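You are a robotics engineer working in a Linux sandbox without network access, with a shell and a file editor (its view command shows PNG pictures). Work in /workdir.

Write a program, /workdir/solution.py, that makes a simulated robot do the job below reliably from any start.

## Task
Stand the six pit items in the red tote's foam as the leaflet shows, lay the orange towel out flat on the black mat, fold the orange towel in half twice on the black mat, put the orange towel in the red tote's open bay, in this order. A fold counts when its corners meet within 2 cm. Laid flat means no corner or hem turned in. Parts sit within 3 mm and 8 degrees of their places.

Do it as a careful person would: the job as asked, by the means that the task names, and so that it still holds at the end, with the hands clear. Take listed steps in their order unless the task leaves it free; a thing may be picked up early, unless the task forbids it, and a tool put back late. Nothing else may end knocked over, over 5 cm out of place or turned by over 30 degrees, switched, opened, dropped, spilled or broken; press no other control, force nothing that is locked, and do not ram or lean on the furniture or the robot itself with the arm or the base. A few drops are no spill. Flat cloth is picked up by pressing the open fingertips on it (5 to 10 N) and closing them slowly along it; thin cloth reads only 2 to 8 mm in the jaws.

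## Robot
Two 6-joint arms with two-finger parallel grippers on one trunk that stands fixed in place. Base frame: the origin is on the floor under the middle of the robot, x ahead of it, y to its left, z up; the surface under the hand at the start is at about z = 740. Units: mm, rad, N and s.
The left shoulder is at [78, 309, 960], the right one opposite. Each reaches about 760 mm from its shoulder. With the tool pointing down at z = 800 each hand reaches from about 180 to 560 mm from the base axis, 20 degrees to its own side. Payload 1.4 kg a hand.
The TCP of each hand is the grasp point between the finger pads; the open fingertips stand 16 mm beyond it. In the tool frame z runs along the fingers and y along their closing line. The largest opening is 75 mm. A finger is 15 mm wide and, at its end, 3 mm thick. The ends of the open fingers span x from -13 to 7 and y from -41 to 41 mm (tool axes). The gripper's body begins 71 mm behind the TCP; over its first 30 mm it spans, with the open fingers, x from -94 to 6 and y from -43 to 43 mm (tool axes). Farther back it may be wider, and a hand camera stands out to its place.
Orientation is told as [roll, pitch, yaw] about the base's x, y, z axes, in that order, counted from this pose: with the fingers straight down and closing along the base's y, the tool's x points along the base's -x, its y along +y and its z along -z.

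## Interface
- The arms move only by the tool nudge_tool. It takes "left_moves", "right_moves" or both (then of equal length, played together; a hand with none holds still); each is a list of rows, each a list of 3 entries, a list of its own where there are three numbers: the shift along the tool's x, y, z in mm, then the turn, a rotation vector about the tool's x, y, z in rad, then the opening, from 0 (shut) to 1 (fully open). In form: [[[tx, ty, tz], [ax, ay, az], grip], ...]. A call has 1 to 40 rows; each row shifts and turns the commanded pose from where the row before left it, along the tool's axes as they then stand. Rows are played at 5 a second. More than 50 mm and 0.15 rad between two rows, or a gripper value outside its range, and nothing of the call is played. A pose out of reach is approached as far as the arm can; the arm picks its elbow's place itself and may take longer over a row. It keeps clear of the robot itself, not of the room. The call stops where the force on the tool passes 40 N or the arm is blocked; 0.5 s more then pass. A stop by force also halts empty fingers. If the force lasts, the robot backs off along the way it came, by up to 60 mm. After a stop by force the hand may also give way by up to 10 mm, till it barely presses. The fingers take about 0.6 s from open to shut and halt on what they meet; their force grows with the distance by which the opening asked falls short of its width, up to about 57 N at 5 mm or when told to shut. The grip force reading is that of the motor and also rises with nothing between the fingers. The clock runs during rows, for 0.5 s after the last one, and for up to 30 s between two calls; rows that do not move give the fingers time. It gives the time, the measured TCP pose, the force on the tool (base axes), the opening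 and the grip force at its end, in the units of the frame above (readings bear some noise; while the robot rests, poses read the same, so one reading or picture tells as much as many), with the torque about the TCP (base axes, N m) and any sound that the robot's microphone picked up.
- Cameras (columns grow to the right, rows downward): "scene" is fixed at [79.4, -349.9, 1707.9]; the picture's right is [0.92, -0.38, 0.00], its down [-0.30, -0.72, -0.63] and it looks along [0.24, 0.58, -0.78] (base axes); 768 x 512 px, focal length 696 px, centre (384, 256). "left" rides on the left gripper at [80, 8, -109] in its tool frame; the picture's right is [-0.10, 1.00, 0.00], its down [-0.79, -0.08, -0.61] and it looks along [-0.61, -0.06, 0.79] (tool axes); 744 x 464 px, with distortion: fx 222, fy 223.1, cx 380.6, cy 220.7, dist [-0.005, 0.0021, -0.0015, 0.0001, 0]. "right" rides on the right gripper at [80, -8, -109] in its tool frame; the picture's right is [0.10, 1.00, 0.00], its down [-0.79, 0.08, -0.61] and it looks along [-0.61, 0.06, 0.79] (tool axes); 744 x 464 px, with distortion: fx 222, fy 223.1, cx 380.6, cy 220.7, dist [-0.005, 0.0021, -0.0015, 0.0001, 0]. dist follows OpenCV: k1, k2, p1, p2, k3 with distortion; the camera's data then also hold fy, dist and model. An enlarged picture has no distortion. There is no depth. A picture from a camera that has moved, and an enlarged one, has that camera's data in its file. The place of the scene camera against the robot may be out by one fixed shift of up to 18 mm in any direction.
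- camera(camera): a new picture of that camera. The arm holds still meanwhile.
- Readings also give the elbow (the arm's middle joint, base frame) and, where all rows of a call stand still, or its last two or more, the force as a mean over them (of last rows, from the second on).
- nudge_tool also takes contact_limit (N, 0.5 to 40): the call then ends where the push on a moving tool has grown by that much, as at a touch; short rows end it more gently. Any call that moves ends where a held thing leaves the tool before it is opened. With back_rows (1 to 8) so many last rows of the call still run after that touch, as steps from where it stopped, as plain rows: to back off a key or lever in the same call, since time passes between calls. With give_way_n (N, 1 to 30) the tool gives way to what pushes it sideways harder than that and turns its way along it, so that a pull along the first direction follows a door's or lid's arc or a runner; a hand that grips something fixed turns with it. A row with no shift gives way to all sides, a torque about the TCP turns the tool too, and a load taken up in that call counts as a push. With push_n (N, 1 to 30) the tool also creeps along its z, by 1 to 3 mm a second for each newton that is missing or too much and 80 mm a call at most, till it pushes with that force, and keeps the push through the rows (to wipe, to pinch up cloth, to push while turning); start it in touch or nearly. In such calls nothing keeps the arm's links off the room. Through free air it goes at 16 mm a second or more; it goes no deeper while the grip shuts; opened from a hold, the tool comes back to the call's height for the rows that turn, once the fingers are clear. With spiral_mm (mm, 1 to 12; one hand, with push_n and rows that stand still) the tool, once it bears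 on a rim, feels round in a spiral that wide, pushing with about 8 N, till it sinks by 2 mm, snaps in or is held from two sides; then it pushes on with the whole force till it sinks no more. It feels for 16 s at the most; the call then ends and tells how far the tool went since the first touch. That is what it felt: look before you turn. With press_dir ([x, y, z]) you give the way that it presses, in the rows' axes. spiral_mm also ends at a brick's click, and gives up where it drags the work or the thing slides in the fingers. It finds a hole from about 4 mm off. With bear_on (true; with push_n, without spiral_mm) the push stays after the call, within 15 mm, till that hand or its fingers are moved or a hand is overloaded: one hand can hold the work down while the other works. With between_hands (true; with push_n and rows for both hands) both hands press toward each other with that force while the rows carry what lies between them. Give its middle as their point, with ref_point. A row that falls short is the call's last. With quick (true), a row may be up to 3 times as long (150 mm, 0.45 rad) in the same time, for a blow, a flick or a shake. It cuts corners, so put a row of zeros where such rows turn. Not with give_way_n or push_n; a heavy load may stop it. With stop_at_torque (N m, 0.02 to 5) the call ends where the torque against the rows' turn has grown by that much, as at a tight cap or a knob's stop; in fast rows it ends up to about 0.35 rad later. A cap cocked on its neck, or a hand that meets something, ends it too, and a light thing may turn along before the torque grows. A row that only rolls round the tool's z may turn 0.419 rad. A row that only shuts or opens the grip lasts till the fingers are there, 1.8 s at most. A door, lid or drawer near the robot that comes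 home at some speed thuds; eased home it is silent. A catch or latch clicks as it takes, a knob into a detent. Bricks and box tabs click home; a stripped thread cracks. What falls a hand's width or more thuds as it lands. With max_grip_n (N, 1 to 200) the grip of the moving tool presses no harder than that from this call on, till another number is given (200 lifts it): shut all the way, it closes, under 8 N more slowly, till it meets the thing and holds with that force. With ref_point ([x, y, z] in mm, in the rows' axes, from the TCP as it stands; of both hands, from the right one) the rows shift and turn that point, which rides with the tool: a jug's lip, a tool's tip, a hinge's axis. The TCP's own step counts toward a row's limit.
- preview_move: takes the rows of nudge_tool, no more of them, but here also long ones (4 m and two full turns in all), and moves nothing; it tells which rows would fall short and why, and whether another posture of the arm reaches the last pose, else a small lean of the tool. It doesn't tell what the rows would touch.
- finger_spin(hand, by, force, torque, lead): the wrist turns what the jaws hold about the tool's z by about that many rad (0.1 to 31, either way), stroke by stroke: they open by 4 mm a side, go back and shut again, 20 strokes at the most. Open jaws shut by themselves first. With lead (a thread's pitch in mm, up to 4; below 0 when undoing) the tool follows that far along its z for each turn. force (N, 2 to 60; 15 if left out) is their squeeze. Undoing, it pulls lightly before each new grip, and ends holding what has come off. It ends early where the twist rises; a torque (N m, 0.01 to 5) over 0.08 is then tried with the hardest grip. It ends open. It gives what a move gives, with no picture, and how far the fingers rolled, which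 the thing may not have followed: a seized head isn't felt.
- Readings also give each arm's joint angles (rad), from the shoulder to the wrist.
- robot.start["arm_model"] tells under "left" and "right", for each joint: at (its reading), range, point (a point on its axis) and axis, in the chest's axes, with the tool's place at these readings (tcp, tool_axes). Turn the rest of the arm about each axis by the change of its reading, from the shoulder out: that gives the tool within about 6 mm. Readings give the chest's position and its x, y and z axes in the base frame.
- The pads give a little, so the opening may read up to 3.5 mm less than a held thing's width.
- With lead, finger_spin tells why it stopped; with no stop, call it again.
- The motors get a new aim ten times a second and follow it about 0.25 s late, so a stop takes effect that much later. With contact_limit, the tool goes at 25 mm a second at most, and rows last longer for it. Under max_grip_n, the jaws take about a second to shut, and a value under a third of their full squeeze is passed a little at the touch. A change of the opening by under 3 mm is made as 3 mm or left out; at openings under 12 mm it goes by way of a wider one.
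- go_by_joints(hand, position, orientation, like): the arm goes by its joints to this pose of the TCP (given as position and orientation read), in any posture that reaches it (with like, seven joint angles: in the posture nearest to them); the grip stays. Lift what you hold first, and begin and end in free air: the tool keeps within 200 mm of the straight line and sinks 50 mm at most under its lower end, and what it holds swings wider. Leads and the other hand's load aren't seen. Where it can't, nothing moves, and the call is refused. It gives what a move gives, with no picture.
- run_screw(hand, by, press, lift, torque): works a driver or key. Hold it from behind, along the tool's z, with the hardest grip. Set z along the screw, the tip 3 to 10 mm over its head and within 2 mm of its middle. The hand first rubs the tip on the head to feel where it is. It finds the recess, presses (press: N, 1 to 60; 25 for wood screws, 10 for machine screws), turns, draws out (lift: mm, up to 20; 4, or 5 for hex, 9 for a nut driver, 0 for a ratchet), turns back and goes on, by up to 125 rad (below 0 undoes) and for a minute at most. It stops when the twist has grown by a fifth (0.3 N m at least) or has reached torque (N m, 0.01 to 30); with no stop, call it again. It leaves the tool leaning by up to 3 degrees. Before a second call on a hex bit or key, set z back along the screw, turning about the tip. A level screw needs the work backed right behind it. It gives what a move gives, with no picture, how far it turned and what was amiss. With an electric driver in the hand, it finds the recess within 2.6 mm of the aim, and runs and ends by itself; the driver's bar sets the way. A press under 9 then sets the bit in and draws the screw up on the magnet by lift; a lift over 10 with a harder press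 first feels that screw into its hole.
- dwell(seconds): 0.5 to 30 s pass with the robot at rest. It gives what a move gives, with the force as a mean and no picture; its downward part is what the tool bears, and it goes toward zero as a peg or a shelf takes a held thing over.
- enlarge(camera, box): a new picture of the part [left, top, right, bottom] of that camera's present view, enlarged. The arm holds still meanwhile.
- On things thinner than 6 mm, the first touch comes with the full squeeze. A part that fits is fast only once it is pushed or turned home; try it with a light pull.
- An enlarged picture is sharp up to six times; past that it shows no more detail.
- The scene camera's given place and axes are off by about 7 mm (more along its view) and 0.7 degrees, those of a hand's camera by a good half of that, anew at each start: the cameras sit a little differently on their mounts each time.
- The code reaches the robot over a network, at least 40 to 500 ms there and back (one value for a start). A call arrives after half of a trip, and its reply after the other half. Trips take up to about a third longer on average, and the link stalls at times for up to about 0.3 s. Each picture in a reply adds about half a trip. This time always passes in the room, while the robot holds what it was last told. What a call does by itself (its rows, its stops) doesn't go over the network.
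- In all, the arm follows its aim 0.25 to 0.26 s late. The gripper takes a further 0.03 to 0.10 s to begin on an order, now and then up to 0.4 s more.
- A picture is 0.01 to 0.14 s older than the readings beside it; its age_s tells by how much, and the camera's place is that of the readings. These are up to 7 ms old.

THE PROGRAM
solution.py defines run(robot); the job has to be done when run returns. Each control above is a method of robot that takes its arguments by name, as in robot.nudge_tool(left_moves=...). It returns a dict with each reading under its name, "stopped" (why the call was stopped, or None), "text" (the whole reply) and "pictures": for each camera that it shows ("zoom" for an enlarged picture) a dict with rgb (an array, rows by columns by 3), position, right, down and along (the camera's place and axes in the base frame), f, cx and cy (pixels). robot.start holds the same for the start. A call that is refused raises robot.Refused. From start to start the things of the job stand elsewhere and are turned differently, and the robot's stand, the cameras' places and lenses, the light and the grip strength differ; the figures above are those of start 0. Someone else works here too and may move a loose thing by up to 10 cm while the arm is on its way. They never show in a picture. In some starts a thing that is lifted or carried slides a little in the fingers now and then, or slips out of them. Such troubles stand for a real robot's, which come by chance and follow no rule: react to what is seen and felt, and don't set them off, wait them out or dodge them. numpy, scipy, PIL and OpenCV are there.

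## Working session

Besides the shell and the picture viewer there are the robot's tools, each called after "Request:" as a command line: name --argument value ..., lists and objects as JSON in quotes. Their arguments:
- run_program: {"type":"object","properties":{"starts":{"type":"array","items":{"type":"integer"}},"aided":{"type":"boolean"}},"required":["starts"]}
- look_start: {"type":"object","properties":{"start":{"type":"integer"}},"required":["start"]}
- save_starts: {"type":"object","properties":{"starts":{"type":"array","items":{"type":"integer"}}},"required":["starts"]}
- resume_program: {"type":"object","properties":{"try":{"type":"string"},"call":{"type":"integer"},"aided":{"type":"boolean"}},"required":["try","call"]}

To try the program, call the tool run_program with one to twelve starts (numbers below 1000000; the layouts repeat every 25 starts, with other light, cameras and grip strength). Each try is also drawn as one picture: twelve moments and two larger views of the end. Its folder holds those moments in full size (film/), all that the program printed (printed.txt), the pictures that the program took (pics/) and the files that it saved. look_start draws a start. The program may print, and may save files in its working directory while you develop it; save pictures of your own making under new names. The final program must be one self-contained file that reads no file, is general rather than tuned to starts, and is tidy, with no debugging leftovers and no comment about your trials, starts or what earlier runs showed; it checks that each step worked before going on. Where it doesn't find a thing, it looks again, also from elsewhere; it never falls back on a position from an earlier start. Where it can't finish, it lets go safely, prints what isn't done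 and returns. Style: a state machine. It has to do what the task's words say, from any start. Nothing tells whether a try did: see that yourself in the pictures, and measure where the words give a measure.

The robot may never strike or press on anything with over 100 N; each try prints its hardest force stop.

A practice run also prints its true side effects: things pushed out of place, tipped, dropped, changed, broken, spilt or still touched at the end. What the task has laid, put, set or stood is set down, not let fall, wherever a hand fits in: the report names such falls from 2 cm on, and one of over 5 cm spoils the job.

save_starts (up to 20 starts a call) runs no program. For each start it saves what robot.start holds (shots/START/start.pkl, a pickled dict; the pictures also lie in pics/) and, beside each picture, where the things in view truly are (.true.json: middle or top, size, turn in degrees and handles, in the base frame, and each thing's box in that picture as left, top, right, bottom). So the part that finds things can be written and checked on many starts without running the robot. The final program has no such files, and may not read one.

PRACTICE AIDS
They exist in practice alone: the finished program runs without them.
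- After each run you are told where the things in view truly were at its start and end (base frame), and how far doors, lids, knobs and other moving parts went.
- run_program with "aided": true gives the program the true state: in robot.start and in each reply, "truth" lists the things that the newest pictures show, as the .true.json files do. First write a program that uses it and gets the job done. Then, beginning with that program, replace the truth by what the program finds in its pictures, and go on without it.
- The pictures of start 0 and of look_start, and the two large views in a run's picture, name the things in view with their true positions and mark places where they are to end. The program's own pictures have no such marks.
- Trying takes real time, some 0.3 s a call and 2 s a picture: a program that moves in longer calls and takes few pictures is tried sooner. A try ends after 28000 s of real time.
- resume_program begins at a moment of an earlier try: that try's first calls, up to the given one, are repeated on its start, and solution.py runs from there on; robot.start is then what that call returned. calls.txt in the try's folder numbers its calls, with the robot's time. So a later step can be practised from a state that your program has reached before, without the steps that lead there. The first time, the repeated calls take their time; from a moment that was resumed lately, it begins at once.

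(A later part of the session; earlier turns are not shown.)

```bash
cd /workdir; cat src/30_rig.py
```

```text
# ---------------------------------------------------------------- moving and looking

NEVER = 1e3
NO_LAYER = 0.8


@dataclass
class Block:
    """An upright obstacle: the pose of its foot, its radius or half sides, and its height."""
    frame: np.ndarray
    half: tuple
    height: float
    hollow: bool = False

    @property
    def top(self):
        return self.frame[2, 3] + self.height

    def across(self, points):
        """Level distance from the obstacle's side."""
        local = (points - self.frame[:3, 3]) @ self.frame[:3, :2]
        if len(self.half) == 1:
            return length(local) - self.half[0]
        across = corner_distance(abs(local[..., 0]) - self.half[0], abs(local[..., 1]) - self.half[1])
        return abs(across + 1.5) - 1.5 if self.hollow else across

    def corners(self, spacing=10):
        foot = outline(self.half, spacing)[0]
        return carry(self.frame, np.vstack([at_height(foot, 0.0), at_height(foot, self.height)]))


@dataclass
class Heap:
    """An upright obstacle over a convex outline that runs anticlockwise."""
    foot: np.ndarray
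    top: float

    def across(self, points):
        outward = unit(np.roll(self.foot, -1, 0) - self.foot)[:, ::-1] * [1, -1]
        return (points[..., :2] @ outward.T - np.sum(self.foot * outward, 1)).max(-1)

    def corners(self):
        return np.vstack([at_height(self.foot, 0.0), at_height(self.foot, self.top / 2)])


def corner_distance(a, b):
    """Signed distance from a right-angled corner, given those from its two sides."""
    return np.hypot(np.maximum(a, 0), np.maximum(b, 0)) + np.minimum(np.maximum(a, b), 0)


def room_distance(points):
    """Distance to what stands round the mat: sill, window, leaflet, and the next table's things."""
    x, y, z = np.moveaxis(points, -1, 0)
    sill = np.maximum(320 - y, z - 140)
    window = 385 - y
    leaflet = np.maximum(np.maximum(0.9 * (172 + 0.45 * z - x), y - 40), z - 270)
    next_table = np.maximum(y + 565, z - 80)
    return np.minimum(np.minimum(sill, window), np.minimum(leaflet, next_table))


def between(a, b, speed, turn_speed=0.12):
    """Poses on the straight way from a to b, one for each row."""
    twist = twist_between(a, b)
    count = int(np.ceil(max(length(twist[3:]) / speed, length(twist[:3]) / turn_speed, 1)))
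    return [twisted(a, twist * (i + 1) / count) for i in range(count)]


class Rig:
    """The robot, moved and read in the world frame."""

    def __init__(self, robot):
        self.robot = robot
        self.readings = dict(robot.start)
        self.aim = {hand: self.read(hand) for hand in HANDS}
        self.opening = {hand: min(self.width(hand), FULL_OPENING) for hand in HANDS}
        self.calibration = None
        self.blocks = {}
        self.filled = set()
        self.load = dict.fromkeys(HANDS)
        self.pressed = set()
        self.lenses = {}

    def call(self, control, **arguments):
        try:
            reply = getattr(self.robot, control)(**arguments)
        except self.robot.Refused as refusal:
            raise StepFailed(f"{control} was refused: {refusal}") from refusal
        self.readings.update(reply)
        return reply

    def read(self, hand):
        turn = Rotation.from_euler("xyz", self.readings[hand + "_orientation"]).as_matrix()
        return pose(self.readings[hand + "_position"], turn @ TOOL_DOWN)

    def joints(self, hand):
        return np.delete(self.readings[hand + "_joint angles"], 2)

    def width(self, hand):
        return self.readings[hand + "_gripper_width"]

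    def tool(self, hand):
        return self.calibration.true_pose(hand, self.read(hand), self.joints(hand))

    def root(self, hand):
        return carry(self.calibration.base, arm_root(hand)[None])[0]

    def solve(self, hand, tools):
        return solve_joints(hand, inverse(self.calibration.base) @ tools)

    def hand_points(self, hand, opening=None):
        """Tool-frame points and radii of the hand as it is, with its load, or of the bare hand at an opening."""
        points, radii = hand_balls(self.width(hand) if opening is None else opening)
        if self.load[hand] is None or opening is not None:
            return points, radii
        return np.vstack([points, self.load[hand]]), np.r_[radii, np.zeros(len(self.load[hand]))]

    def body(self, hand, q, opening=None):
        """World points and radii of the whole arm and of what it holds."""
        arm, arm_radii = arm_balls(hand, q)
        points, radii = self.hand_points(hand, opening)
        points = np.concatenate([carry(link_frames(hand, q)[6], points), arm], -2)
        return carry(self.calibration.base, points), np.r_[radii, arm_radii]

    def bulk(self, hand, q):
        """A few large balls round the arm, for keeping the two arms apart."""
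        arm, radii = arm_balls(hand, q)
        balls = np.vstack([HAND_BALLS, [(-5, 0, -5, 25), (-25, 35, -55, 40), (-25, -35, -55, 40), (-60, 0, -85, 55)]])
        points = np.concatenate([carry(link_frames(hand, q)[6], balls[:, :3]), arm], -2)
        return carry(self.calibration.base, points), np.r_[balls[:, 3], radii]

    def arms_apart(self, hand, q, other_q):
        (a, a_radii), (b, b_radii) = self.bulk(hand, q), self.bulk(OTHER[hand], other_q)
        return (length(a[..., :, None, :] - b[..., None, :, :]) - a_radii[:, None] - b_radii).min((-1, -2))

    def crowding(self, hand, q):
        """What it costs to come near the other arm while that holds something and cannot make way."""
        return 0.1 * np.maximum(60 - self.arms_apart(hand, q, self.joints(OTHER[hand])), 0) * self.holds(OTHER[hand])

    def obstacles(self):
        base, tote = self.calibration.base, self.calibration.tote
        return {"trunk": Block(base @ pose([45, 0, 790]), (132, 442), 67),
                "mast": Block(base @ pose([-30, 0, 850]), (60,), 1000),
                "rim": Block(tote, tuple(TOTE_HALF), RIM_TOP, hollow=True),
                "foam": Block(tote @ flat_pose(*FOAM_MIDDLE, 0), tuple(FOAM_HALF), FOAM_TOP), **self.blocks}

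    def distance(self, points, spare=()):
        """Distance from points to the nearest obstacle that is not spared."""
        nearest = room_distance(points)
        if "table" not in spare:
            nearest = np.minimum(nearest, points[..., 2])
        for name, block in self.obstacles().items():
            if name not in spare:
                nearest = np.minimum(nearest, corner_distance(block.across(points), points[..., 2] - block.top))
        return nearest

    def pose_costs(self, hand, tools, opening, spare=()):
        """How awkward each tool pose is for working on the table; NEVER or more where it cannot be taken."""
        costs = np.full(tools.shape[:-2], NEVER)
        lean = np.arccos(np.clip(-tools[..., 2, 2], -1, 1))
        index = np.nonzero(lean < 1.0)
        q, margin = self.solve(hand, tools[index])
        margin = np.minimum(margin, self.solve(hand, shifted(tools[index], 50 * UP))[1] + 0.1)
        index, q, margin = tuple(axis[margin > 0.05] for axis in index), q[margin > 0.05], margin[margin > 0.05]
        points, radii = self.body(hand, q, opening)
        floor = (self.distance(points, (*spare, *self.blocks)) - radii).min(-1)
        room = (self.distance(points, (*spare, "table", "foam", "rim", "towel")) - radii).min(-1)
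        costs[index] = (lean[index] ** 2 + 6 * np.maximum(0.25 - margin, 0) + 0.1 * abs(q[:, 5])
                        + 0.02 * np.maximum(7 - room, 0) ** 2 + NEVER * ((floor < 0) | (room < -5)))
        if "towel" in self.blocks and "towel" not in spare:
            costs[index] += 0.03 * np.maximum(-(self.distance(points, spare) - radii).min(-1), 0)
        return costs

    def clearance(self, hand, q, spare=(), opening=None):
        points, radii = self.body(hand, q, opening)
        return (self.distance(points, spare) - radii).min(-1)

    def play(self, aims, openings=None, **options):
        """Plays base-frame aims row by row; tells why the robot stopped, or None."""
        count = max(len(way) for way in aims.values())
        for first in range(0, count, 40):
            moves, reached = {}, dict(self.aim)
            for hand, way in aims.items():
                rows = moves[hand + "_moves"] = []
                widths = np.broadcast_to((openings or {}).get(hand, self.opening[hand]), count)
                for i in range(first, min(first + 40, count)):
                    goal = way[min(i, len(way) - 1)]
                    step = inverse(reached[hand]) @ goal
                    reached[hand], self.opening[hand] = goal, float(np.clip(widths[i], 0, FULL_OPENING))
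                    rows.append([step[:3, 3].tolist(), to_rotvec(step[:3, :3]).tolist(),
                                 self.opening[hand] / FULL_OPENING])
            reply = self.call("nudge_tool", **moves, **options)
            for hand in aims:
                self.aim[hand] = reached[hand]
                if reply["stopped"] or f"{hand} hand out of reach" in reply["text"] or "push_n" in options:
                    self.aim[hand] = self.read(hand)
                    self.pressed.add(hand)
            if reply["stopped"]:
                return reply["stopped"]
        return None

    def hang_free(self, hand):
        """Once a hand that pressed on something or strayed is in free air again, its aim is where it is."""
        behind = twist_between(self.aim[hand], self.read(hand))
        if hand in self.pressed or length(behind[3:]) > 28 or length(behind[:3]) > 0.1:
            self.aim[hand] = self.read(hand)
            self.pressed.discard(hand)

    def move(self, hand, goal, speed=30, opening=None, **options):
        """Takes one hand straight to a world pose, at so many mm a row."""
        way = between(self.aim[hand], self.calibration.reading_for(hand, goal), speed)
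        return self.play({hand: way}, None if opening is None else {hand: opening}, **options)

    def shift(self, hand, by, speed=20, **options):
        """Shifts the hand's aim by a world vector."""
        goal = shifted(self.aim[hand], np.asarray(by) @ self.calibration.base[:3, :3])
        return self.play({hand: between(self.aim[hand], goal, speed)}, **options)

    def lower(self, hand, goal, limit=12):
        """Takes a hand down to a world pose, keeping its present lag; tells whether it met something. The joints'
        friction may stop it too, so it goes on more gently for as long as it gets ahead."""
        left = np.inf
        for force in (limit, limit / 2, limit / 2):
            miss = twist_between(self.read(hand), self.calibration.reading_for(hand, goal))
            if length(miss[3:]) > left - 4:
                break
            left = length(miss[3:])
            if not self.play({hand: between(self.aim[hand], twisted(self.aim[hand], miss), 5)}, contact_limit=force):
                return False
        return True

    def lift(self, hand, by, speed=12):
        """Raises a hand until it truly has risen, however deep its aim lay."""
        top = self.tool(hand)[2, 3] + by
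        for _ in range(5):
            self.shift(hand, (top - self.tool(hand)[2, 3]) * UP, speed)
            if self.tool(hand)[2, 3] > top - by / 3:
                break
        self.hang_free(hand)

    def settle(self, hand, goal, within=0.6, tries=5):
        """Works the soft, sticky joints up to a nearby pose."""
        for _ in range(tries):
            miss = twist_between(self.read(hand), self.calibration.reading_for(hand, goal))
            if length(miss[3:] * [1, 1, 0.6]) < within and length(miss[:3]) < 0.02:
                return
            aim = twisted(self.aim[hand], miss * np.repeat([0.5, 0.9], 3))
            self.play({hand: between(self.aim[hand], aim, 10) + [aim]})

    def grip(self, hand, opening, rows=1, **options):
        widths = np.linspace(min(self.width(hand), FULL_OPENING), opening, rows + 1)[1:]
        return self.play({hand: [self.aim[hand]] * rows}, {hand: widths}, **options)

    def holds(self, hand):
        return self.load[hand] is not None and self.width(hand) > NO_LAYER

    def let_go(self, hand):
        """Sets down what the hand holds, opens the fingers a little and, if the hand is low, raises it."""
        if self.holds(hand):
            self.shift(hand, -self.tool(hand)[2, 3] * UP, speed=5, contact_limit=7)
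        self.load[hand] = None
        if self.opening[hand] < 1:
            self.grip(hand, self.width(hand) + 16, rows=2)
        height = self.tool(hand)[2, 3]
        if height < 95:
            self.lift(hand, 115 - height, speed=20)

    def route(self, hand, goal_q, spare=()):
        """Postures on a clear way through the joints' space."""
        start, other_q = self.joints(hand), self.joints(OTHER[hand])
        share = np.linspace(0, 1, 25)[:, None]
        straight = start + share * (goal_q - start)
        rng = np.random.default_rng(0)

        def room(q):
            return np.min([self.clearance(hand, q, spare), self.arms_apart(hand, q, other_q),
                           shoulder_gap(hand, link_frames(hand, q)[6])], 0)

        ends = room(np.array([start, goal_q]))
        need = np.minimum(25, np.minimum(ends[0] - 1 + 120 * share[:, 0], ends[1] - 1 + 120 * share[::-1, 0]))
        bow, shape = np.zeros((2, 6)), np.sin(np.pi * share * [1, 2])
        for size, count in ((0, 1), (0.2, 60), (0.3, 80), (0.3, 80), (0.2, 80)):
            bows = bow + size * rng.normal(size=(count, 2, 6)) * [[1], [0.4]] * [0.5, 1, 1, 1, 0.5, 0.3]
            bows[0] = bow
            ways = np.clip(straight + shape @ bows, np.minimum(JOINT_LOW + 0.02, straight),
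                           np.maximum(JOINT_HIGH - 0.02, straight))
            lack = np.maximum(need - room(ways), 0)
            best = np.argmin(lack.sum(1) + 3 * length(bows.reshape(count, -1)))
            bow = bows[best]
            if lack[best].max() < 1:
                return ways[best]
        if (room(ways[best]) < np.minimum(need, 8)).any():
            raise StepFailed(f"the {hand} arm has no clear way")
        return ways[best]

    def travel(self, hand, goal, opening=None, spare=(), speed=45):
        """Takes one hand through free air to a world pose."""
        self.hang_free(hand)
        goal_q, margin = solve_joints(hand, self.calibration.reading_for(hand, goal))
        if margin < -0.25:
            raise StepFailed(f"the {hand} arm does not reach")
        way = self.route(hand, np.clip(goal_q, JOINT_LOW + 0.01, JOINT_HIGH - 0.01), spare)
        self.pass_through({hand: link_frames(hand, way[1:])[6]}, speed, opening)

    def glide(self, hand, goal, gap=15, speed=15):
        """Carries a load level and low, round or over what is in the way, so that it cannot fall far."""
        self.hang_free(hand)
        start, share = self.tool(hand), np.linspace(0, 1, 40)[:, None]
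        turn = goal[:3, :3] @ start[:3, :3].T
        yaw = np.arctan2(turn[1, 0] - turn[0, 1], turn[0, 0] + turn[1, 1])
        tilts = from_rotvec(share * to_rotvec(turn_about(2, -yaw) @ turn)) @ start[:3, :3]
        turns = turn_about(2, share.T * [[yaw], [yaw - np.copysign(2 * np.pi, yaw)]]) @ tilts
        bows = np.random.default_rng(0).normal(size=(60, 2, 2)) * np.linspace(0, 90, 60)[:, None, None] * [[1], [0.5]]
        places = start[:3, 3] + share * (goal - start)[:3, 3] + at_height(np.sin(np.pi * share * [1, 2]) @ bows, 0.0)
        tools = pose(places[:, None], turns).reshape(-1, len(share), 4, 4)
        points, radii = self.hand_points(hand)
        points = carry(tools, points)
        ground = np.zeros(points.shape[:-1])
        for block in self.obstacles().values():
            ground = np.maximum(ground, block.top * (block.across(points) < radii + 10))
        lift = maximum_filter1d(np.maximum(ground + radii + gap - points[..., 2], 0).max(-1), 3)
        tools[..., 2, 3] += lift
        q, margin = self.solve(hand, tools)
        room = np.minimum((room_distance(points + lift[..., None, None] * UP) - radii).min(-1),
                          self.arms_apart(hand, q, self.joints(OTHER[hand])))
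        bad = (margin < 0.02) | (room < min(gap, room[:, [0, -1]].min() - 1))
        cost = np.sum(length(np.diff(tools[..., :3, 3], axis=1)) * (20 + lift[:, 1:]), 1) + 1e7 * bad.any(1)
        if cost.min() >= 1e7:
            return self.travel(hand, shifted(goal, 25 * UP), speed=speed)
        self.pass_through({hand: [self.calibration.reading_for(hand, tool) for tool in tools[cost.argmin()]]}, speed)

    def pass_through(self, marks, speed, opening=None, slack=35):
        """Plays equally long chains of base-frame aims, one for each hand, at an even pace."""
        marks = {hand: [self.aim[hand], *way] for hand, way in marks.items()}
        steps = {hand: np.array([twist_between(a, b) for a, b in zip(way, way[1:])]) for hand, way in marks.items()}
        quick = bool(speed >= 50)
        pace = np.max([np.maximum(length(way[:, 3:]) / speed, length(way[:, :3]) / (0.4 if quick else 0.135))
                       for way in steps.values()], 0)
        time = np.r_[0, np.cumsum(pace + 1e-6)]
        rows = np.interp(np.linspace(0, time[-1], int(np.ceil(time[-1])) + 1)[1:-1], time, np.arange(len(time)))
        aims = {hand: [twisted(way[int(row)], steps[hand][int(row)] * (row % 1)) for row in rows] + way[-1:] * 2
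                for hand, way in marks.items()}
        stopped = self.play(aims, None if opening is None else dict.fromkeys(marks, opening), quick=quick)
        for hand, way in marks.items():
            if stopped or length(self.read(hand)[:3, 3] - way[-1][:3, 3]) > slack:
                raise StepFailed(f"the {hand} arm fell short ({stopped or 'out of reach'})")

    def rest_pose(self, hand):
        """A raised pose near the arm's own shoulder that is clear of the room and of the work."""
        swings = np.radians(np.arange(-50, 80, 10))
        q = np.tile([0, -0.55, 2.15, 1.2, np.pi / 2, 0], (len(swings), 1))
        q[:, 0] = -swings
        merit = np.minimum(self.clearance(hand, q), 50) - 10 * abs(swings - 0.45)
        return self.calibration.base @ link_frames(hand, q[merit.argmax()])[6]

    def rest(self, hand):
        goal = self.rest_pose(hand)
        if length(goal[:3, 3] - self.tool(hand)[:3, 3]) > 60:
            self.travel(hand, goal)

    def calibrate(self, pictures):
        """Starts the calibration from pictures of the present moment; tells whether they show the station."""
        mat = find_mat(pictures)
        if mat is None:
            return False

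        def agreement(order):
            self.calibration = Calibration(mat, pictures[0].stated[:3, 2])
            for picture in order:
                if picture.camera != "scene":
                    self.calibration.see_fingers(picture, self.width(picture.camera))
                self.register(picture)
            return sum(picture.merit for picture in order)

        merit = agreement(max((pictures[i:] + pictures[:i] for i in range(len(pictures))), key=agreement))
        self.calibration.settled = True
        return merit > 60

    def register(self, picture):
        """Finds the picture's true pose, with the robot's own parts masked out."""
        hand = picture.camera
        picture.hidden[:] = 0
        arm = () if hand == "scene" else (self.read(hand), self.joints(hand))
        picture.frame, _ = self.calibration.camera_frame(picture, *(arm or (None, None)))
        for other in HANDS:
            tool = self.tool(other)
            parts = [finger_points(self.width(other), side) for side in (1, -1)] + [BODY_CORNERS]
            if other == hand:
                parts = [piece for finger in parts[:2] for piece in (finger[:24], finger[18:])] + parts[2:]
                parts.append(np.array(list(itertools.product((-14, -44), (-32, 32), (-100, -175))), float))
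            else:
                picture.hide_balls(*self.body(other, self.joints(other)))
            for points in parts:
                if other == hand or picture.depth(carry(tool, points)).min() > 30:
                    picture.hide_hull(carry(tool, points), 1.0 if other == hand else 6)
        trunk = self.obstacles()["trunk"].corners(spacing=20)
        if (picture.depth(trunk) > 20).any():
            picture.hide_hull(trunk[picture.depth(trunk) > 20], 0)
        by_robot = picture.hidden.copy()
        loads = [carry(self.tool(other), load) for other, load in self.load.items() if load is not None]
        for points in loads + [block.corners() for name, block in self.blocks.items() if name != "towel"]:
            if len(points) and picture.depth(points).min() > 20:
                picture.hide_hull(points, 2)
        picture.covered = cv2.dilate(picture.hidden, np.ones((9, 9)))
        picture.orange = towel_pixels(picture)
        picture.hidden[cv2.dilate(cv2.erode(picture.orange, np.ones((5, 5))), np.ones((9, 9))) > 0.5] = 255
        self.calibration.see_station(picture, *arm, filled=self.filled)
        picture.hidden = by_robot
        add_bleached(picture)
        return picture

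    def snapshot(self, camera):
        self.lenses[camera] = self.call("camera", camera=camera)["pictures"][camera]
        return Picture(self.lenses[camera], camera)

    def look(self, camera, around=None, margin=15):
        """A registered picture; enlarged round the given world points, if any."""
        if around is None or camera == "scene":
            lens = self.register(self.snapshot(camera))
            if around is None:
                return lens
        else:
            lens = Picture(self.lenses[camera], camera)
            lens.frame, _ = self.calibration.camera_frame(lens, self.read(camera), self.joints(camera))
        pixels = np.clip(lens.project(around), 0, lens.size)
        low, high = pixels.min(0) - margin, pixels.max(0) + margin
        size = lens.size * np.clip(((high - low) / lens.size).max(), 1 / 5.5, 0.97)
        corner = np.clip((low + high - size) / 2, 0, lens.size - size)
        reply = self.call("enlarge", camera=camera, box=np.r_[corner, corner + size].astype(int).tolist())
        return self.register(Picture(reply["pictures"]["zoom"], camera))

    def viewpoint(self, hand, target, distance, steep=1.0, gaze=0.3):
        """A clear tool pose whose camera sees the target, ahead of the fingertips, from high above."""
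        azimuth, lean, roll, far, ahead = (grid.ravel() for grid in np.meshgrid(
            heading(target - self.root(hand)) + np.radians([-30, -15, 0, 15, 30]), np.radians(np.arange(-18, 80, 8)),
            [0.0], distance * np.array([0.85, 1, 1.2, 1.5]), np.radians([12, 18, 24, 30])))
        turn = tool_turn(azimuth, lean, roll)
        sight = np.column_stack([-np.sin(ahead), 0 * ahead, np.cos(ahead)]) * far[:, None]
        tools = pose(target - np.einsum("nij,nj->ni", turn, sight + camera_mount(hand)[:3, 3]), turn)
        q, margin = self.solve(hand, tools)
        cost = (steep * abs(lean + ahead) + abs(np.log(far / distance)) + 1.5 * abs(ahead - gaze)
                + 0.2 * abs(q[:, 5]) + 20 * np.maximum(0.1 - margin, 0)
                + 0.1 * np.maximum(35 - self.clearance(hand, q), 0) + self.crowding(hand, q))
        return tools[cost.argmin()]

    def nearest_hand(self, place):
        return min(HANDS, key=lambda hand: length(self.root(hand) - place))

    def lookouts(self):
        """Hands and the places that they look at in a search, nearest to where a hand is first."""
        targets = at_height(np.array([(0, -110), (-10, -390), (0, 130), (-130, -230), (130, -230)]), 0.0)
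        pairs = [(hand, target) for hand in HANDS for target in targets if length(self.root(hand) - target) < 800]
        return sorted(pairs, key=lambda pair: length(self.tool(pair[0])[:3, 3] - pair[1]))

    def make_way(self, hand, goal):
        """Rests the other arm if it is free and near this hand's way to the goal."""
        way = np.linspace(self.joints(hand), self.solve(hand, goal)[0], 8)
        if not self.holds(OTHER[hand]) and self.arms_apart(hand, way, self.joints(OTHER[hand])).min() < 70:
            self.rest(OTHER[hand])

    def go(self, hand, goal, **options):
        self.make_way(hand, goal)
        self.travel(hand, goal, **options)
```

```bash
cd /workdir; cat src/45_cloth.py
```

```text
# ---------------------------------------------------------------- seeing and handling cloth

LONG_SIDE, SHORT_SIDE, LAYER = 400.0, 280.0, 6.0
NEAT_SIDES = (((272, 392), (296, 416)), ((118, 392), (150, 418)), ((122, 180), (152, 208)))
NEAT_CUT = [13, 32, 32]
DIAGONAL = np.hypot(LONG_SIDE, SHORT_SIDE)
TABLE_GRID = np.stack(np.meshgrid(np.arange(-194.0, 240), np.arange(-560.0, 330)), -1)
PINCH_OPENING, PINCH_PRESS_N = 52.0, 9.0
PLEAT = 11.0      # how much cloth a pinch at the hem draws in from the inner side
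CUBE = np.array(list(itertools.product((0, -1, 1), repeat=3)))
WEDGE = np.array([place for place in itertools.product(np.arange(3, 25, 1.5), repeat=2) if length(place) < 25])
SMOOTH_OUT = ((3, 0, 12), (8, 0, 24), (13, 0, 36), (18, 1, 48), (20, 12, 48), (20, 30, 48))
FROM_TIPS = pose([0, 0, -FINGERTIP])
NO_POINTS = np.zeros((0, 3))


def bearing(angle):
    return np.stack([np.cos(angle), np.sin(angle)], -1)


def axes(toward):
    """The level directions along a heading and to the left of it."""
    return bearing(toward + np.array([0, np.pi / 2]))


def tilted(places, toward, tilt):
    """Frames whose x runs toward a heading, tilted so that a tool that hangs in them points that way."""
    return pose(places, turn_about(2, toward) @ turn_about(1, -np.asarray(tilt)))


def choices(*values):
    return [grid.ravel() for grid in np.meshgrid(*values)]


def off_mat(places):
    return length(np.maximum(abs(places[..., :2]) - MAT_HALF, 0))


@dataclass
class Corner:
    """A corner of the towel's outline. Blunt is how far the cloth stays short of where its sides would meet; the doubt
    is 0 for one of the towel's own corners that lies flat, and 1 or more for the end of a fold."""
    place: np.ndarray
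    inward: float
    angle: float
    blunt: float
    doubt: float

    def pinch_middles(self, closings):
        """For each closing direction, a place where one fingertip is well on the cloth and the other on its hem."""
        normals = bearing(self.inward + (np.pi - self.angle) / 2 * np.array([1, -1]))
        deeper = bearing(closings) @ normals.T
        deeper *= np.where(deeper.sum(-1, keepdims=True) < 0, -1, 1)
        depths = 11 + np.maximum(11 * deeper, -PINCH_OPENING / 2 * deeper)
        return self.place + depths @ np.linalg.inv(normals).T + max(self.blunt - 4, 0) * bearing(self.inward)


def carve(pictures, points):
    """Which points are orange in all the pictures that show them, and how many pictures show each."""
    orange, views = np.ones(points.shape[:-1], bool), np.zeros(points.shape[:-1], int)
    for picture in pictures:
        pixels = picture.project(points)
        is_orange = picture.sample(picture.orange, pixels) > 0.5
        shown = picture.within(pixels) & (is_orange | (picture.sample(picture.covered, pixels) == 0))
        orange &= is_orange | ~shown
        views += shown
    return orange & (views > 0), views


class Spread:
    """What the towel covers of the table, if it is so many layers thick."""

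    def __init__(self, pictures, layers=1):
        self.pictures, self.layers = pictures, layers
        orange, views = carve(pictures, at_height(TABLE_GRID, np.array([1, LAYER * layers - 1])[:, None, None]))
        orange, views = orange.all(0), views.min(0)
        cloth = cv2.morphologyEx(np.uint8(orange), cv2.MORPH_CLOSE, np.ones((5, 5)))
        contours = cv2.findContours(cloth, cv2.RETR_EXTERNAL, cv2.CHAIN_APPROX_NONE)[0]
        contour = max(contours, key=cv2.contourArea, default=np.zeros((1, 1, 2), np.int32))
        self.area = cv2.contourArea(contour)
        if self.area < 2000:
            raise StepFailed("the towel is not in sight")
        cells = gaussian_filter1d(np.float64(contour[:, 0]), 1.5, axis=0, mode="wrap")
        way = np.cumsum(length(cells - np.roll(cells, 1, 0)))
        cells = np.column_stack([np.interp(np.arange(way[0], way[-1]), way, axis) for axis in cells.T])
        unseen = np.pad(np.uint8(views == 0)[1:-1, 1:-1], 1, constant_values=1)
        self.open_ended = cv2.dilate(unseen, np.ones((7, 7)))[tuple(np.int32(cells.round()).T[::-1])] > 0
        self.rim = cells + TABLE_GRID[0, 0]
        self.corners = self.find_corners()

    def find_corners(self):
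        def along(mm):
            return np.roll(self.rim, -mm, 0)

        sides = np.stack([heading(along(26) - along(8)), heading(along(-26) - along(-8))], 1)
        angles = (sides[:, 0] - sides[:, 1]) % (2 * np.pi)
        sharpness = -((heading(along(16) - self.rim) - heading(along(-16) - self.rim)) % (2 * np.pi))
        unsure = maximum_filter1d(np.uint8(self.open_ended), 41, mode="wrap")
        peaks = (sharpness == maximum_filter1d(sharpness, 33, mode="wrap")) & (angles < 2.3) & (unsure == 0)
        corners = []
        for i in np.nonzero(peaks)[0]:
            angle, inward = max(angles[i], 0.8), sides[i, 1] + angles[i] / 2
            normals = bearing(inward + (np.pi - angle) / 2 * np.array([-1, 1]))
            place = np.linalg.solve(normals, np.sum(normals * [along(10)[i], along(-10)[i]], 1))
            doubt = self.crookedness(i) / 0.6 + self.shading(place + WEDGE @ axes(inward - np.pi / 4)) / 0.02 - 1.5
            corners.append(Corner(place, inward, angle, length(self.rim - place).min(), max(doubt, 0)))
        return corners

    def crookedness(self, index):
        """How far the outline round one of its points strays from a right angle."""
        before, after = (np.take(self.rim, index + way * np.arange(25), 0, mode="wrap") for way in (-1, 1))
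        both = np.vstack([before - before.mean(0), (after - after.mean(0)) @ axes(np.pi / 2)])
        return np.linalg.svd(both)[1][1] / np.sqrt(len(both))

    def shading(self, places):
        """How uneven the cloth's colour is at these places, beyond a steady slope of the light."""
        picture = max(self.pictures, key=lambda picture: picture.shows(picture.project(at_height(places, 5.0))).mean())
        shades = np.log(np.mean([picture.sample(picture.rgb, picture.project(at_height(places + 1.5 * step[:2], 5.0)))
                                 for step in CUBE[::3]], 0) + 8)
        plane = at_height(places, 1.0)
        return np.std(shades - plane @ np.linalg.lstsq(plane, shades, rcond=None)[0])

    def box(self, toward):
        """Middle, heading and sides of the tightest rectangle, told along the side that is nearest to a heading."""
        middle, sides, angle = cv2.minAreaRect(np.float32(self.rim))
        quarters = round((toward - np.radians(angle)) / (np.pi / 2))
        return np.array(middle), np.radians(angle) + quarters * np.pi / 2, np.roll(sides, quarters)

    def box_corner(self, toward, ahead, left):
        middle, toward, sides = self.box(toward)
        return middle + sides / 2 * [ahead, left] @ axes(toward)

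    def is_neat(self, folds):
        """Whether this is the full rectangle of a towel that is flat, or truly folded so many times."""
        sides = self.box(0.0)[2]
        least, most = NEAT_SIDES[folds]
        cut = [length(self.rim - self.box_corner(0.0, *end)).min() for end in itertools.product((-1, 1), repeat=2)]
        return (least <= np.sort(sides)).all() and (np.sort(sides) <= most).all() and max(cut) < NEAT_CUT[folds]

    def confirmed_by(self, picture):
        """The outline as one more picture trims it, if that shows the towel still in its place."""
        trimmed = Spread(self.pictures + [picture], self.layers)
        if np.sum(length(self.rim[:, None] - trimmed.rim[::5]).min(1) > 8 + 4 * self.layers) > 80:
            raise StepFailed("the towel has been moved")
        return trimmed

    def corner_near(self, place, within):
        near = [corner for corner in self.corners if length(corner.place - place) < within]
        if not near:
            raise StepFailed("the towel shows no corner where one is needed")
        return min(near, key=lambda corner: length(corner.place - place) + within / 3 * min(corner.doubt, 1))


class ClothHands:
    """The rig's hands at work on the towel. Poses are those of the fingertips. A hand that holds cloth is kept
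    turned as it took hold, but for a bend that reach and room ask for."""

    def __init__(self, rig):
        self.rig = rig
        self.wanted, self.bend, self.flaps = {}, {}, {}

    def tips(self, hand):
        return (self.rig.tool(hand) @ inverse(FROM_TIPS))[:3, 3]

    def span(self):
        return length(self.tips("left") - self.tips("right"))

    def flap(self, hand):
        """Where the held corner comes to lie, from the fingertips."""
        return self.wanted[hand][:2, :3] @ self.flaps[hand]

    def strain(self, hand, points):
        """How near to the limits of the arm's reach these places of its fingertips are."""
        distance = length((points - self.rig.root(hand))[..., :2])
        easy = np.interp(points[..., 2], (0, 100, 300, 500), (580, 690, 725, 680))
        return (np.maximum(distance - easy, 0) / 30) ** 3 + (np.maximum(230 - distance, 0) / 30) ** 2

    def awkwardness(self, hand, poses, opening):
        """How near poses bring the arm to the ends of its joints and to obstacles."""
        q, margin = self.rig.solve(hand, poses @ FROM_TIPS)
        points, radii = self.rig.body(hand, q, opening + 5)
        room = np.minimum(self.rig.distance(points, ("towel", "table")) - 6, points[..., 2] + 100 * (radii < 1) - 4)
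        return (60 * np.maximum(0.08 - margin, 0) + 3 * np.maximum(0.25 - margin, 0)
                + 0.3 * np.maximum(radii - room, 0).max(-1) + (self.rig.crowding(hand, q) if opening else 0))

    def ease(self, hand, poses, bends=np.zeros(3), steps=(0.48, 0.32, 0.16, 0.08), opening=0):
        """Bends poses as little as reach and room ask; tells them, their bends and their costs."""
        for step in steps:
            trials = bends[..., None, :] + step * CUBE + np.zeros((len(poses), 1, 1))
            turns = from_rotvec(trials.reshape(-1, 3)).reshape(len(poses), -1, 3, 3)
            bent = pose(poses[:, None, :3, 3], turns @ poses[:, None, :3, :3])
            costs = 1.5 * length(trials) ** 2 + self.awkwardness(hand, bent, opening)
            best = np.arange(len(poses)), costs.argmin(1)
            bends = trials[best]
        return bent[best], bends, costs[best]

    def view(self, hand, place, distance):
        rig = self.rig
        rig.go(hand, rig.viewpoint(hand, at_height(place, 0.0), distance, gaze=0.2), opening=0)
        return rig.look(hand, at_height(Spread([rig.look(hand)]).rim, 0.0))

    def survey(self, place, layers=1):
        """The whole outline of the towel, as a free hand sees it; looks again where a part of it is hidden."""
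        rig, pictures = self.rig, []
        hand = min(HANDS, key=lambda hand: length(rig.root(hand)[:2] - place) + NEVER * rig.holds(hand))
        if not rig.holds(OTHER[hand]):
            rig.rest(OTHER[hand])
        for distance in (440, 340, 300):
            pictures.append(self.view(hand, place, distance / layers ** 0.35))
            spread = Spread(pictures, layers)
            unknown = spread.open_ended & (length(spread.rim - self.tips(OTHER[hand])[:2]) > 110)
            if unknown.sum() < 12:
                break
            place = spread.rim[gaussian_filter1d(np.float32(unknown), 25, mode="wrap").argmax()]
        rig.blocks["towel"] = Heap(cv2.convexHull(np.float32(spread.rim))[:, 0], 40.0)
        return spread

    def pinch_pose(self, hand, corner, closing=None):
        """The best pose for pinching a corner, closing along the given heading if it can, and its cost. Fingers that
        point toward the towel's body have to turn less against the cloth when they reach out with it."""
        rig = self.rig
        azimuth, lean = choices(np.radians(np.arange(0, 360, 10)) + (closing or 0), np.radians(np.arange(-18, 50, 6)))
        poses = pose(at_height(corner.pinch_middles(azimuth + np.pi / 2), 0.0), tool_turn(azimuth, lean))
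        costs = rig.pose_costs(hand, shifted(poses @ FROM_TIPS, 8 * UP), PINCH_OPENING, spare=("towel",))
        if closing is not None:
            costs += 2 * abs(np.cos(azimuth - closing)) + 1.2 * (1 - lean * np.cos(azimuth - corner.inward))
        costs += rig.crowding(hand, rig.solve(hand, shifted(poses @ FROM_TIPS, 60 * UP))[0])
        return poses[costs.argmin()], costs.min()

    def choose_grip(self, hand, frames, opening):
        """The pose within these frames, closing along their x, that is the easiest to take in the first of them
        and to keep in the others; and its cost."""
        side, lean, yaw = map(np.radians, choices([-90, 90], np.arange(-72, 73, 6), [-24, -12, 0, 12, 24]))
        poses = pose(frames[0, :3, 3], turn_about(2, yaw) @ frames[0, :3, :3] @ tool_turn(side, lean))
        costs = self.awkwardness(hand, poses, opening) + 8 * yaw ** 2 + 0.4 * lean ** 2
        few = costs.argsort()[:20]
        grips = inverse(frames[0]) @ poses[few]
        costs = costs[few] + sum(self.ease(hand, frame @ grips)[2] for frame in frames[1:])
        return grips[costs.argmin()], costs.min()

    def hover(self, hand, goal, opening=PINCH_OPENING):
        """Goes above a pose, more upright and nodding, so that the camera sees the mat past the fingers."""
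        nod = turn_about(0, 0.65 * goal[2, 1]) @ turn_about(1, -max(0.35 + np.arcsin(goal[2, 0]), 0))
        above = shifted(goal, at_height(-70 * abs(goal[2, 1]) * goal[:2, 2], 95.0)) @ pose(np.zeros(3), nod)
        self.rig.go(hand, self.ease(hand, above[None], opening=opening)[0][0] @ FROM_TIPS, opening=opening)

    def pinch(self, hand, corner, closing=None):
        """Looks closely at a corner and pinches it; follows it if it has moved, and tries again if it escapes."""
        for _ in range(4):
            goal, cost = self.pinch_pose(hand, corner, closing)
            if cost >= NEVER:
                break
            self.hover(hand, goal)
            spread = Spread([self.rig.look(hand)])
            if length(spread.rim - corner.place).min() > corner.blunt + 10:
                corner = spread.corner_near(corner.place, 120)
                continue
            corner = next((near for near in spread.corners if length(near.place - corner.place) < 20), corner)
            goal[:2, 3] = corner.pinch_middles(heading(goal[:3, 1]))
            if self.pinch_at(hand, goal):
                flap = (corner.place - goal[:2, 3]) @ goal[:2, :3]
                self.flaps[hand] = flap + [0, np.copysign(PLEAT, flap[1]), 0]
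                return
        raise StepFailed(f"the {hand} hand does not get the towel's corner")

    def pinch_edge(self, corners):
        """Gets a corner into each hand, the farther one first; that hand makes room for the other."""
        rig, along = self.rig, heading(corners["left"].place - corners["right"].place)
        second, first = sorted(HANDS, key=lambda hand: length(corners[hand].place - rig.root(hand)[:2]) + NEVER * rig.holds(hand))
        if not rig.holds(first):
            self.pinch(first, corners[first], along)
        apart = self.tips(first)[:2] - corners[second].place
        if length(apart) < 170:
            aside = unit(unit(apart) + 0.5 * unit(rig.root(first) - rig.root(second))[:2])
            self.sweep({first: [at_height(np.clip(corners[second].place + 190 * aside, -MAT_HALF, MAT_HALF), 70.0)]})
        self.pinch(second, corners[second], along)

    def poise(self, hand, goal, opening):
        """Brings the open fingers exactly over a pose."""
        self.rig.move(hand, shifted(goal @ FROM_TIPS, 40 * UP), opening=opening)
        self.rig.look(hand)
        self.rig.settle(hand, shifted(goal @ FROM_TIPS, 22 * UP), within=1.5, tries=3)

    def pinch_at(self, hand, goal):
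        """Presses the open fingertips on the cloth, closes them and lifts a little; tells whether they hold a pleat."""
        rig = self.rig
        self.poise(hand, goal, PINCH_OPENING)
        touching = shifted(rig.aim[hand], (LAYER / 2 - self.tips(hand)[2]) * UP)
        down = between(rig.aim[hand], touching, 7)
        forces = PINCH_PRESS_N * np.interp(np.arange(21), (-1, 3, 16, 20), (0, 1, 1.15, 0))
        way = down + list(pressing_aims(hand, touching, forces)) + between(touching, shifted(touching, 35 * UP), 12)
        openings = np.interp(np.arange(len(way)) - len(down), (4, 15), (PINCH_OPENING, 0))
        if rig.play({hand: way}, {hand: openings}, max_grip_n=200) or rig.width(hand) < NO_LAYER:
            rig.grip(hand, PINCH_OPENING)
            rig.let_go(hand)
            return False
        self.take_hold(hand, goal)
        return True

    def take_hold(self, hand, goal):
        """Notes that the hand has shut on the towel at a pose, and checks it."""
        self.rig.load[hand] = NO_POINTS
        self.rig.hang_free(hand)
        self.wanted[hand] = shifted(goal, self.tips(hand)[2] * UP - goal[2, 3] * UP)
        self.bend[hand], self.flaps[hand] = np.zeros((2, 3))
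        self.check_holds()

    def check_holds(self):
        for hand in HANDS:
            if self.rig.load[hand] is not None and not self.rig.holds(hand):
                raise StepFailed(f"the {hand} hand does not hold the towel")

    def steer(self, ways, speed=15):
        """Takes the holding fingertips through equally many poses for each hand; tells their last poses."""
        rig, aims, last = self.rig, {hand: [] for hand in ways}, {}
        for goals in zip(*ways.values()):
            count = max(len(between(self.wanted[hand], goal, 45, 0.25)) for hand, goal in zip(ways, goals))
            for hand, goal in zip(ways, goals):
                for share in np.arange(1, count + 1) / count:
                    wanted = twisted(self.wanted[hand], share * twist_between(self.wanted[hand], goal))
                    (last[hand],), self.bend[hand], _ = self.ease(hand, wanted[None], self.bend[hand], (0.2, 0.08, 0.04))
                    q = solve_joints(hand, rig.calibration.reading_for(hand, last[hand] @ FROM_TIPS))[0]
                    aims[hand].append(link_frames(hand, np.clip(q, JOINT_LOW + 0.02, JOINT_HIGH - 0.02))[6])
                self.wanted[hand] = goal
        rig.pass_through(aims, speed, slack=80)
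        self.check_holds()
        return last

    def sweep(self, ways, speed=35):
        """Takes the holding fingertips through places. Two hands turn with the line between them, one with its arm."""
        places = {hand: np.vstack([self.wanted[hand][:3, 3], way]) for hand, way in ways.items()}
        yaws = {hand: heading(way - places.get(OTHER[hand], self.rig.root(hand))) for hand, way in places.items()}
        return self.steer({hand: pose(way, turn_about(2, yaws[hand][1:] - yaws[hand][0]) @ self.wanted[hand][:3, :3])
                           for hand, way in ways.items()}, speed)

    def stretch(self):
        """Holds the towel up between both hands and draws it taut; tells the fingertips' distance."""
        along = unit(self.rig.root("left") - self.rig.root("right"))
        wanted = self.span() - 70
        while wanted < DIAGONAL and self.span() > wanted - 28:
            wanted += 40 if self.span() > wanted - 18 else 22
            self.sweep({hand: [[-40, 0, 410] + SIDE[hand] * wanted / 2 * along] for hand in HANDS})
        return self.span()

    def lay(self, ways, speed=48):
        """Lets the towel hang still at the first places. Its lowest part lands briskly, or it would roll under."""
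        self.sweep({hand: [at_height((self.tips(hand) + way[0]) / 2, 0.85 * way[0, 2]), way[0]] for hand, way in ways.items()})
        self.rig.call("dwell", seconds=1.0)
        self.sweep({hand: way[1:2] for hand, way in ways.items()}, speed)
        self.sweep({hand: way[2:] for hand, way in ways.items()}, speed=22)

    def slip_off(self, towards, steps):
        """Lets go in steps, each a distance toward the hand's heading, a rise and an opening; then rises clear."""
        rig = self.rig
        ahead, rise, openings = np.transpose(steps)
        shifts = {hand: at_height(ahead[:, None] * bearing(toward), rise) for hand, toward in towards.items()}
        rig.play({hand: shifted(rig.aim[hand], shifts[hand] @ rig.calibration.base[:3, :3]) for hand in towards},
                 dict.fromkeys(towards, openings))
        for hand in towards:
            rig.load[hand], self.wanted[hand] = None, shifted(self.wanted[hand], shifts[hand][-1])
        self.sweep({hand: [self.wanted[hand][:3, 3] + (100 - rise[-1]) * UP] for hand in towards})

    def release(self, *hands):
        """Opens the fingers slowly, so that the inner one stays and the outer one strokes the corner out."""
        self.slip_off({hand: heading(self.wanted[hand][:3, 1] * self.flaps[hand][1]) for hand in hands}, SMOOTH_OUT)
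```

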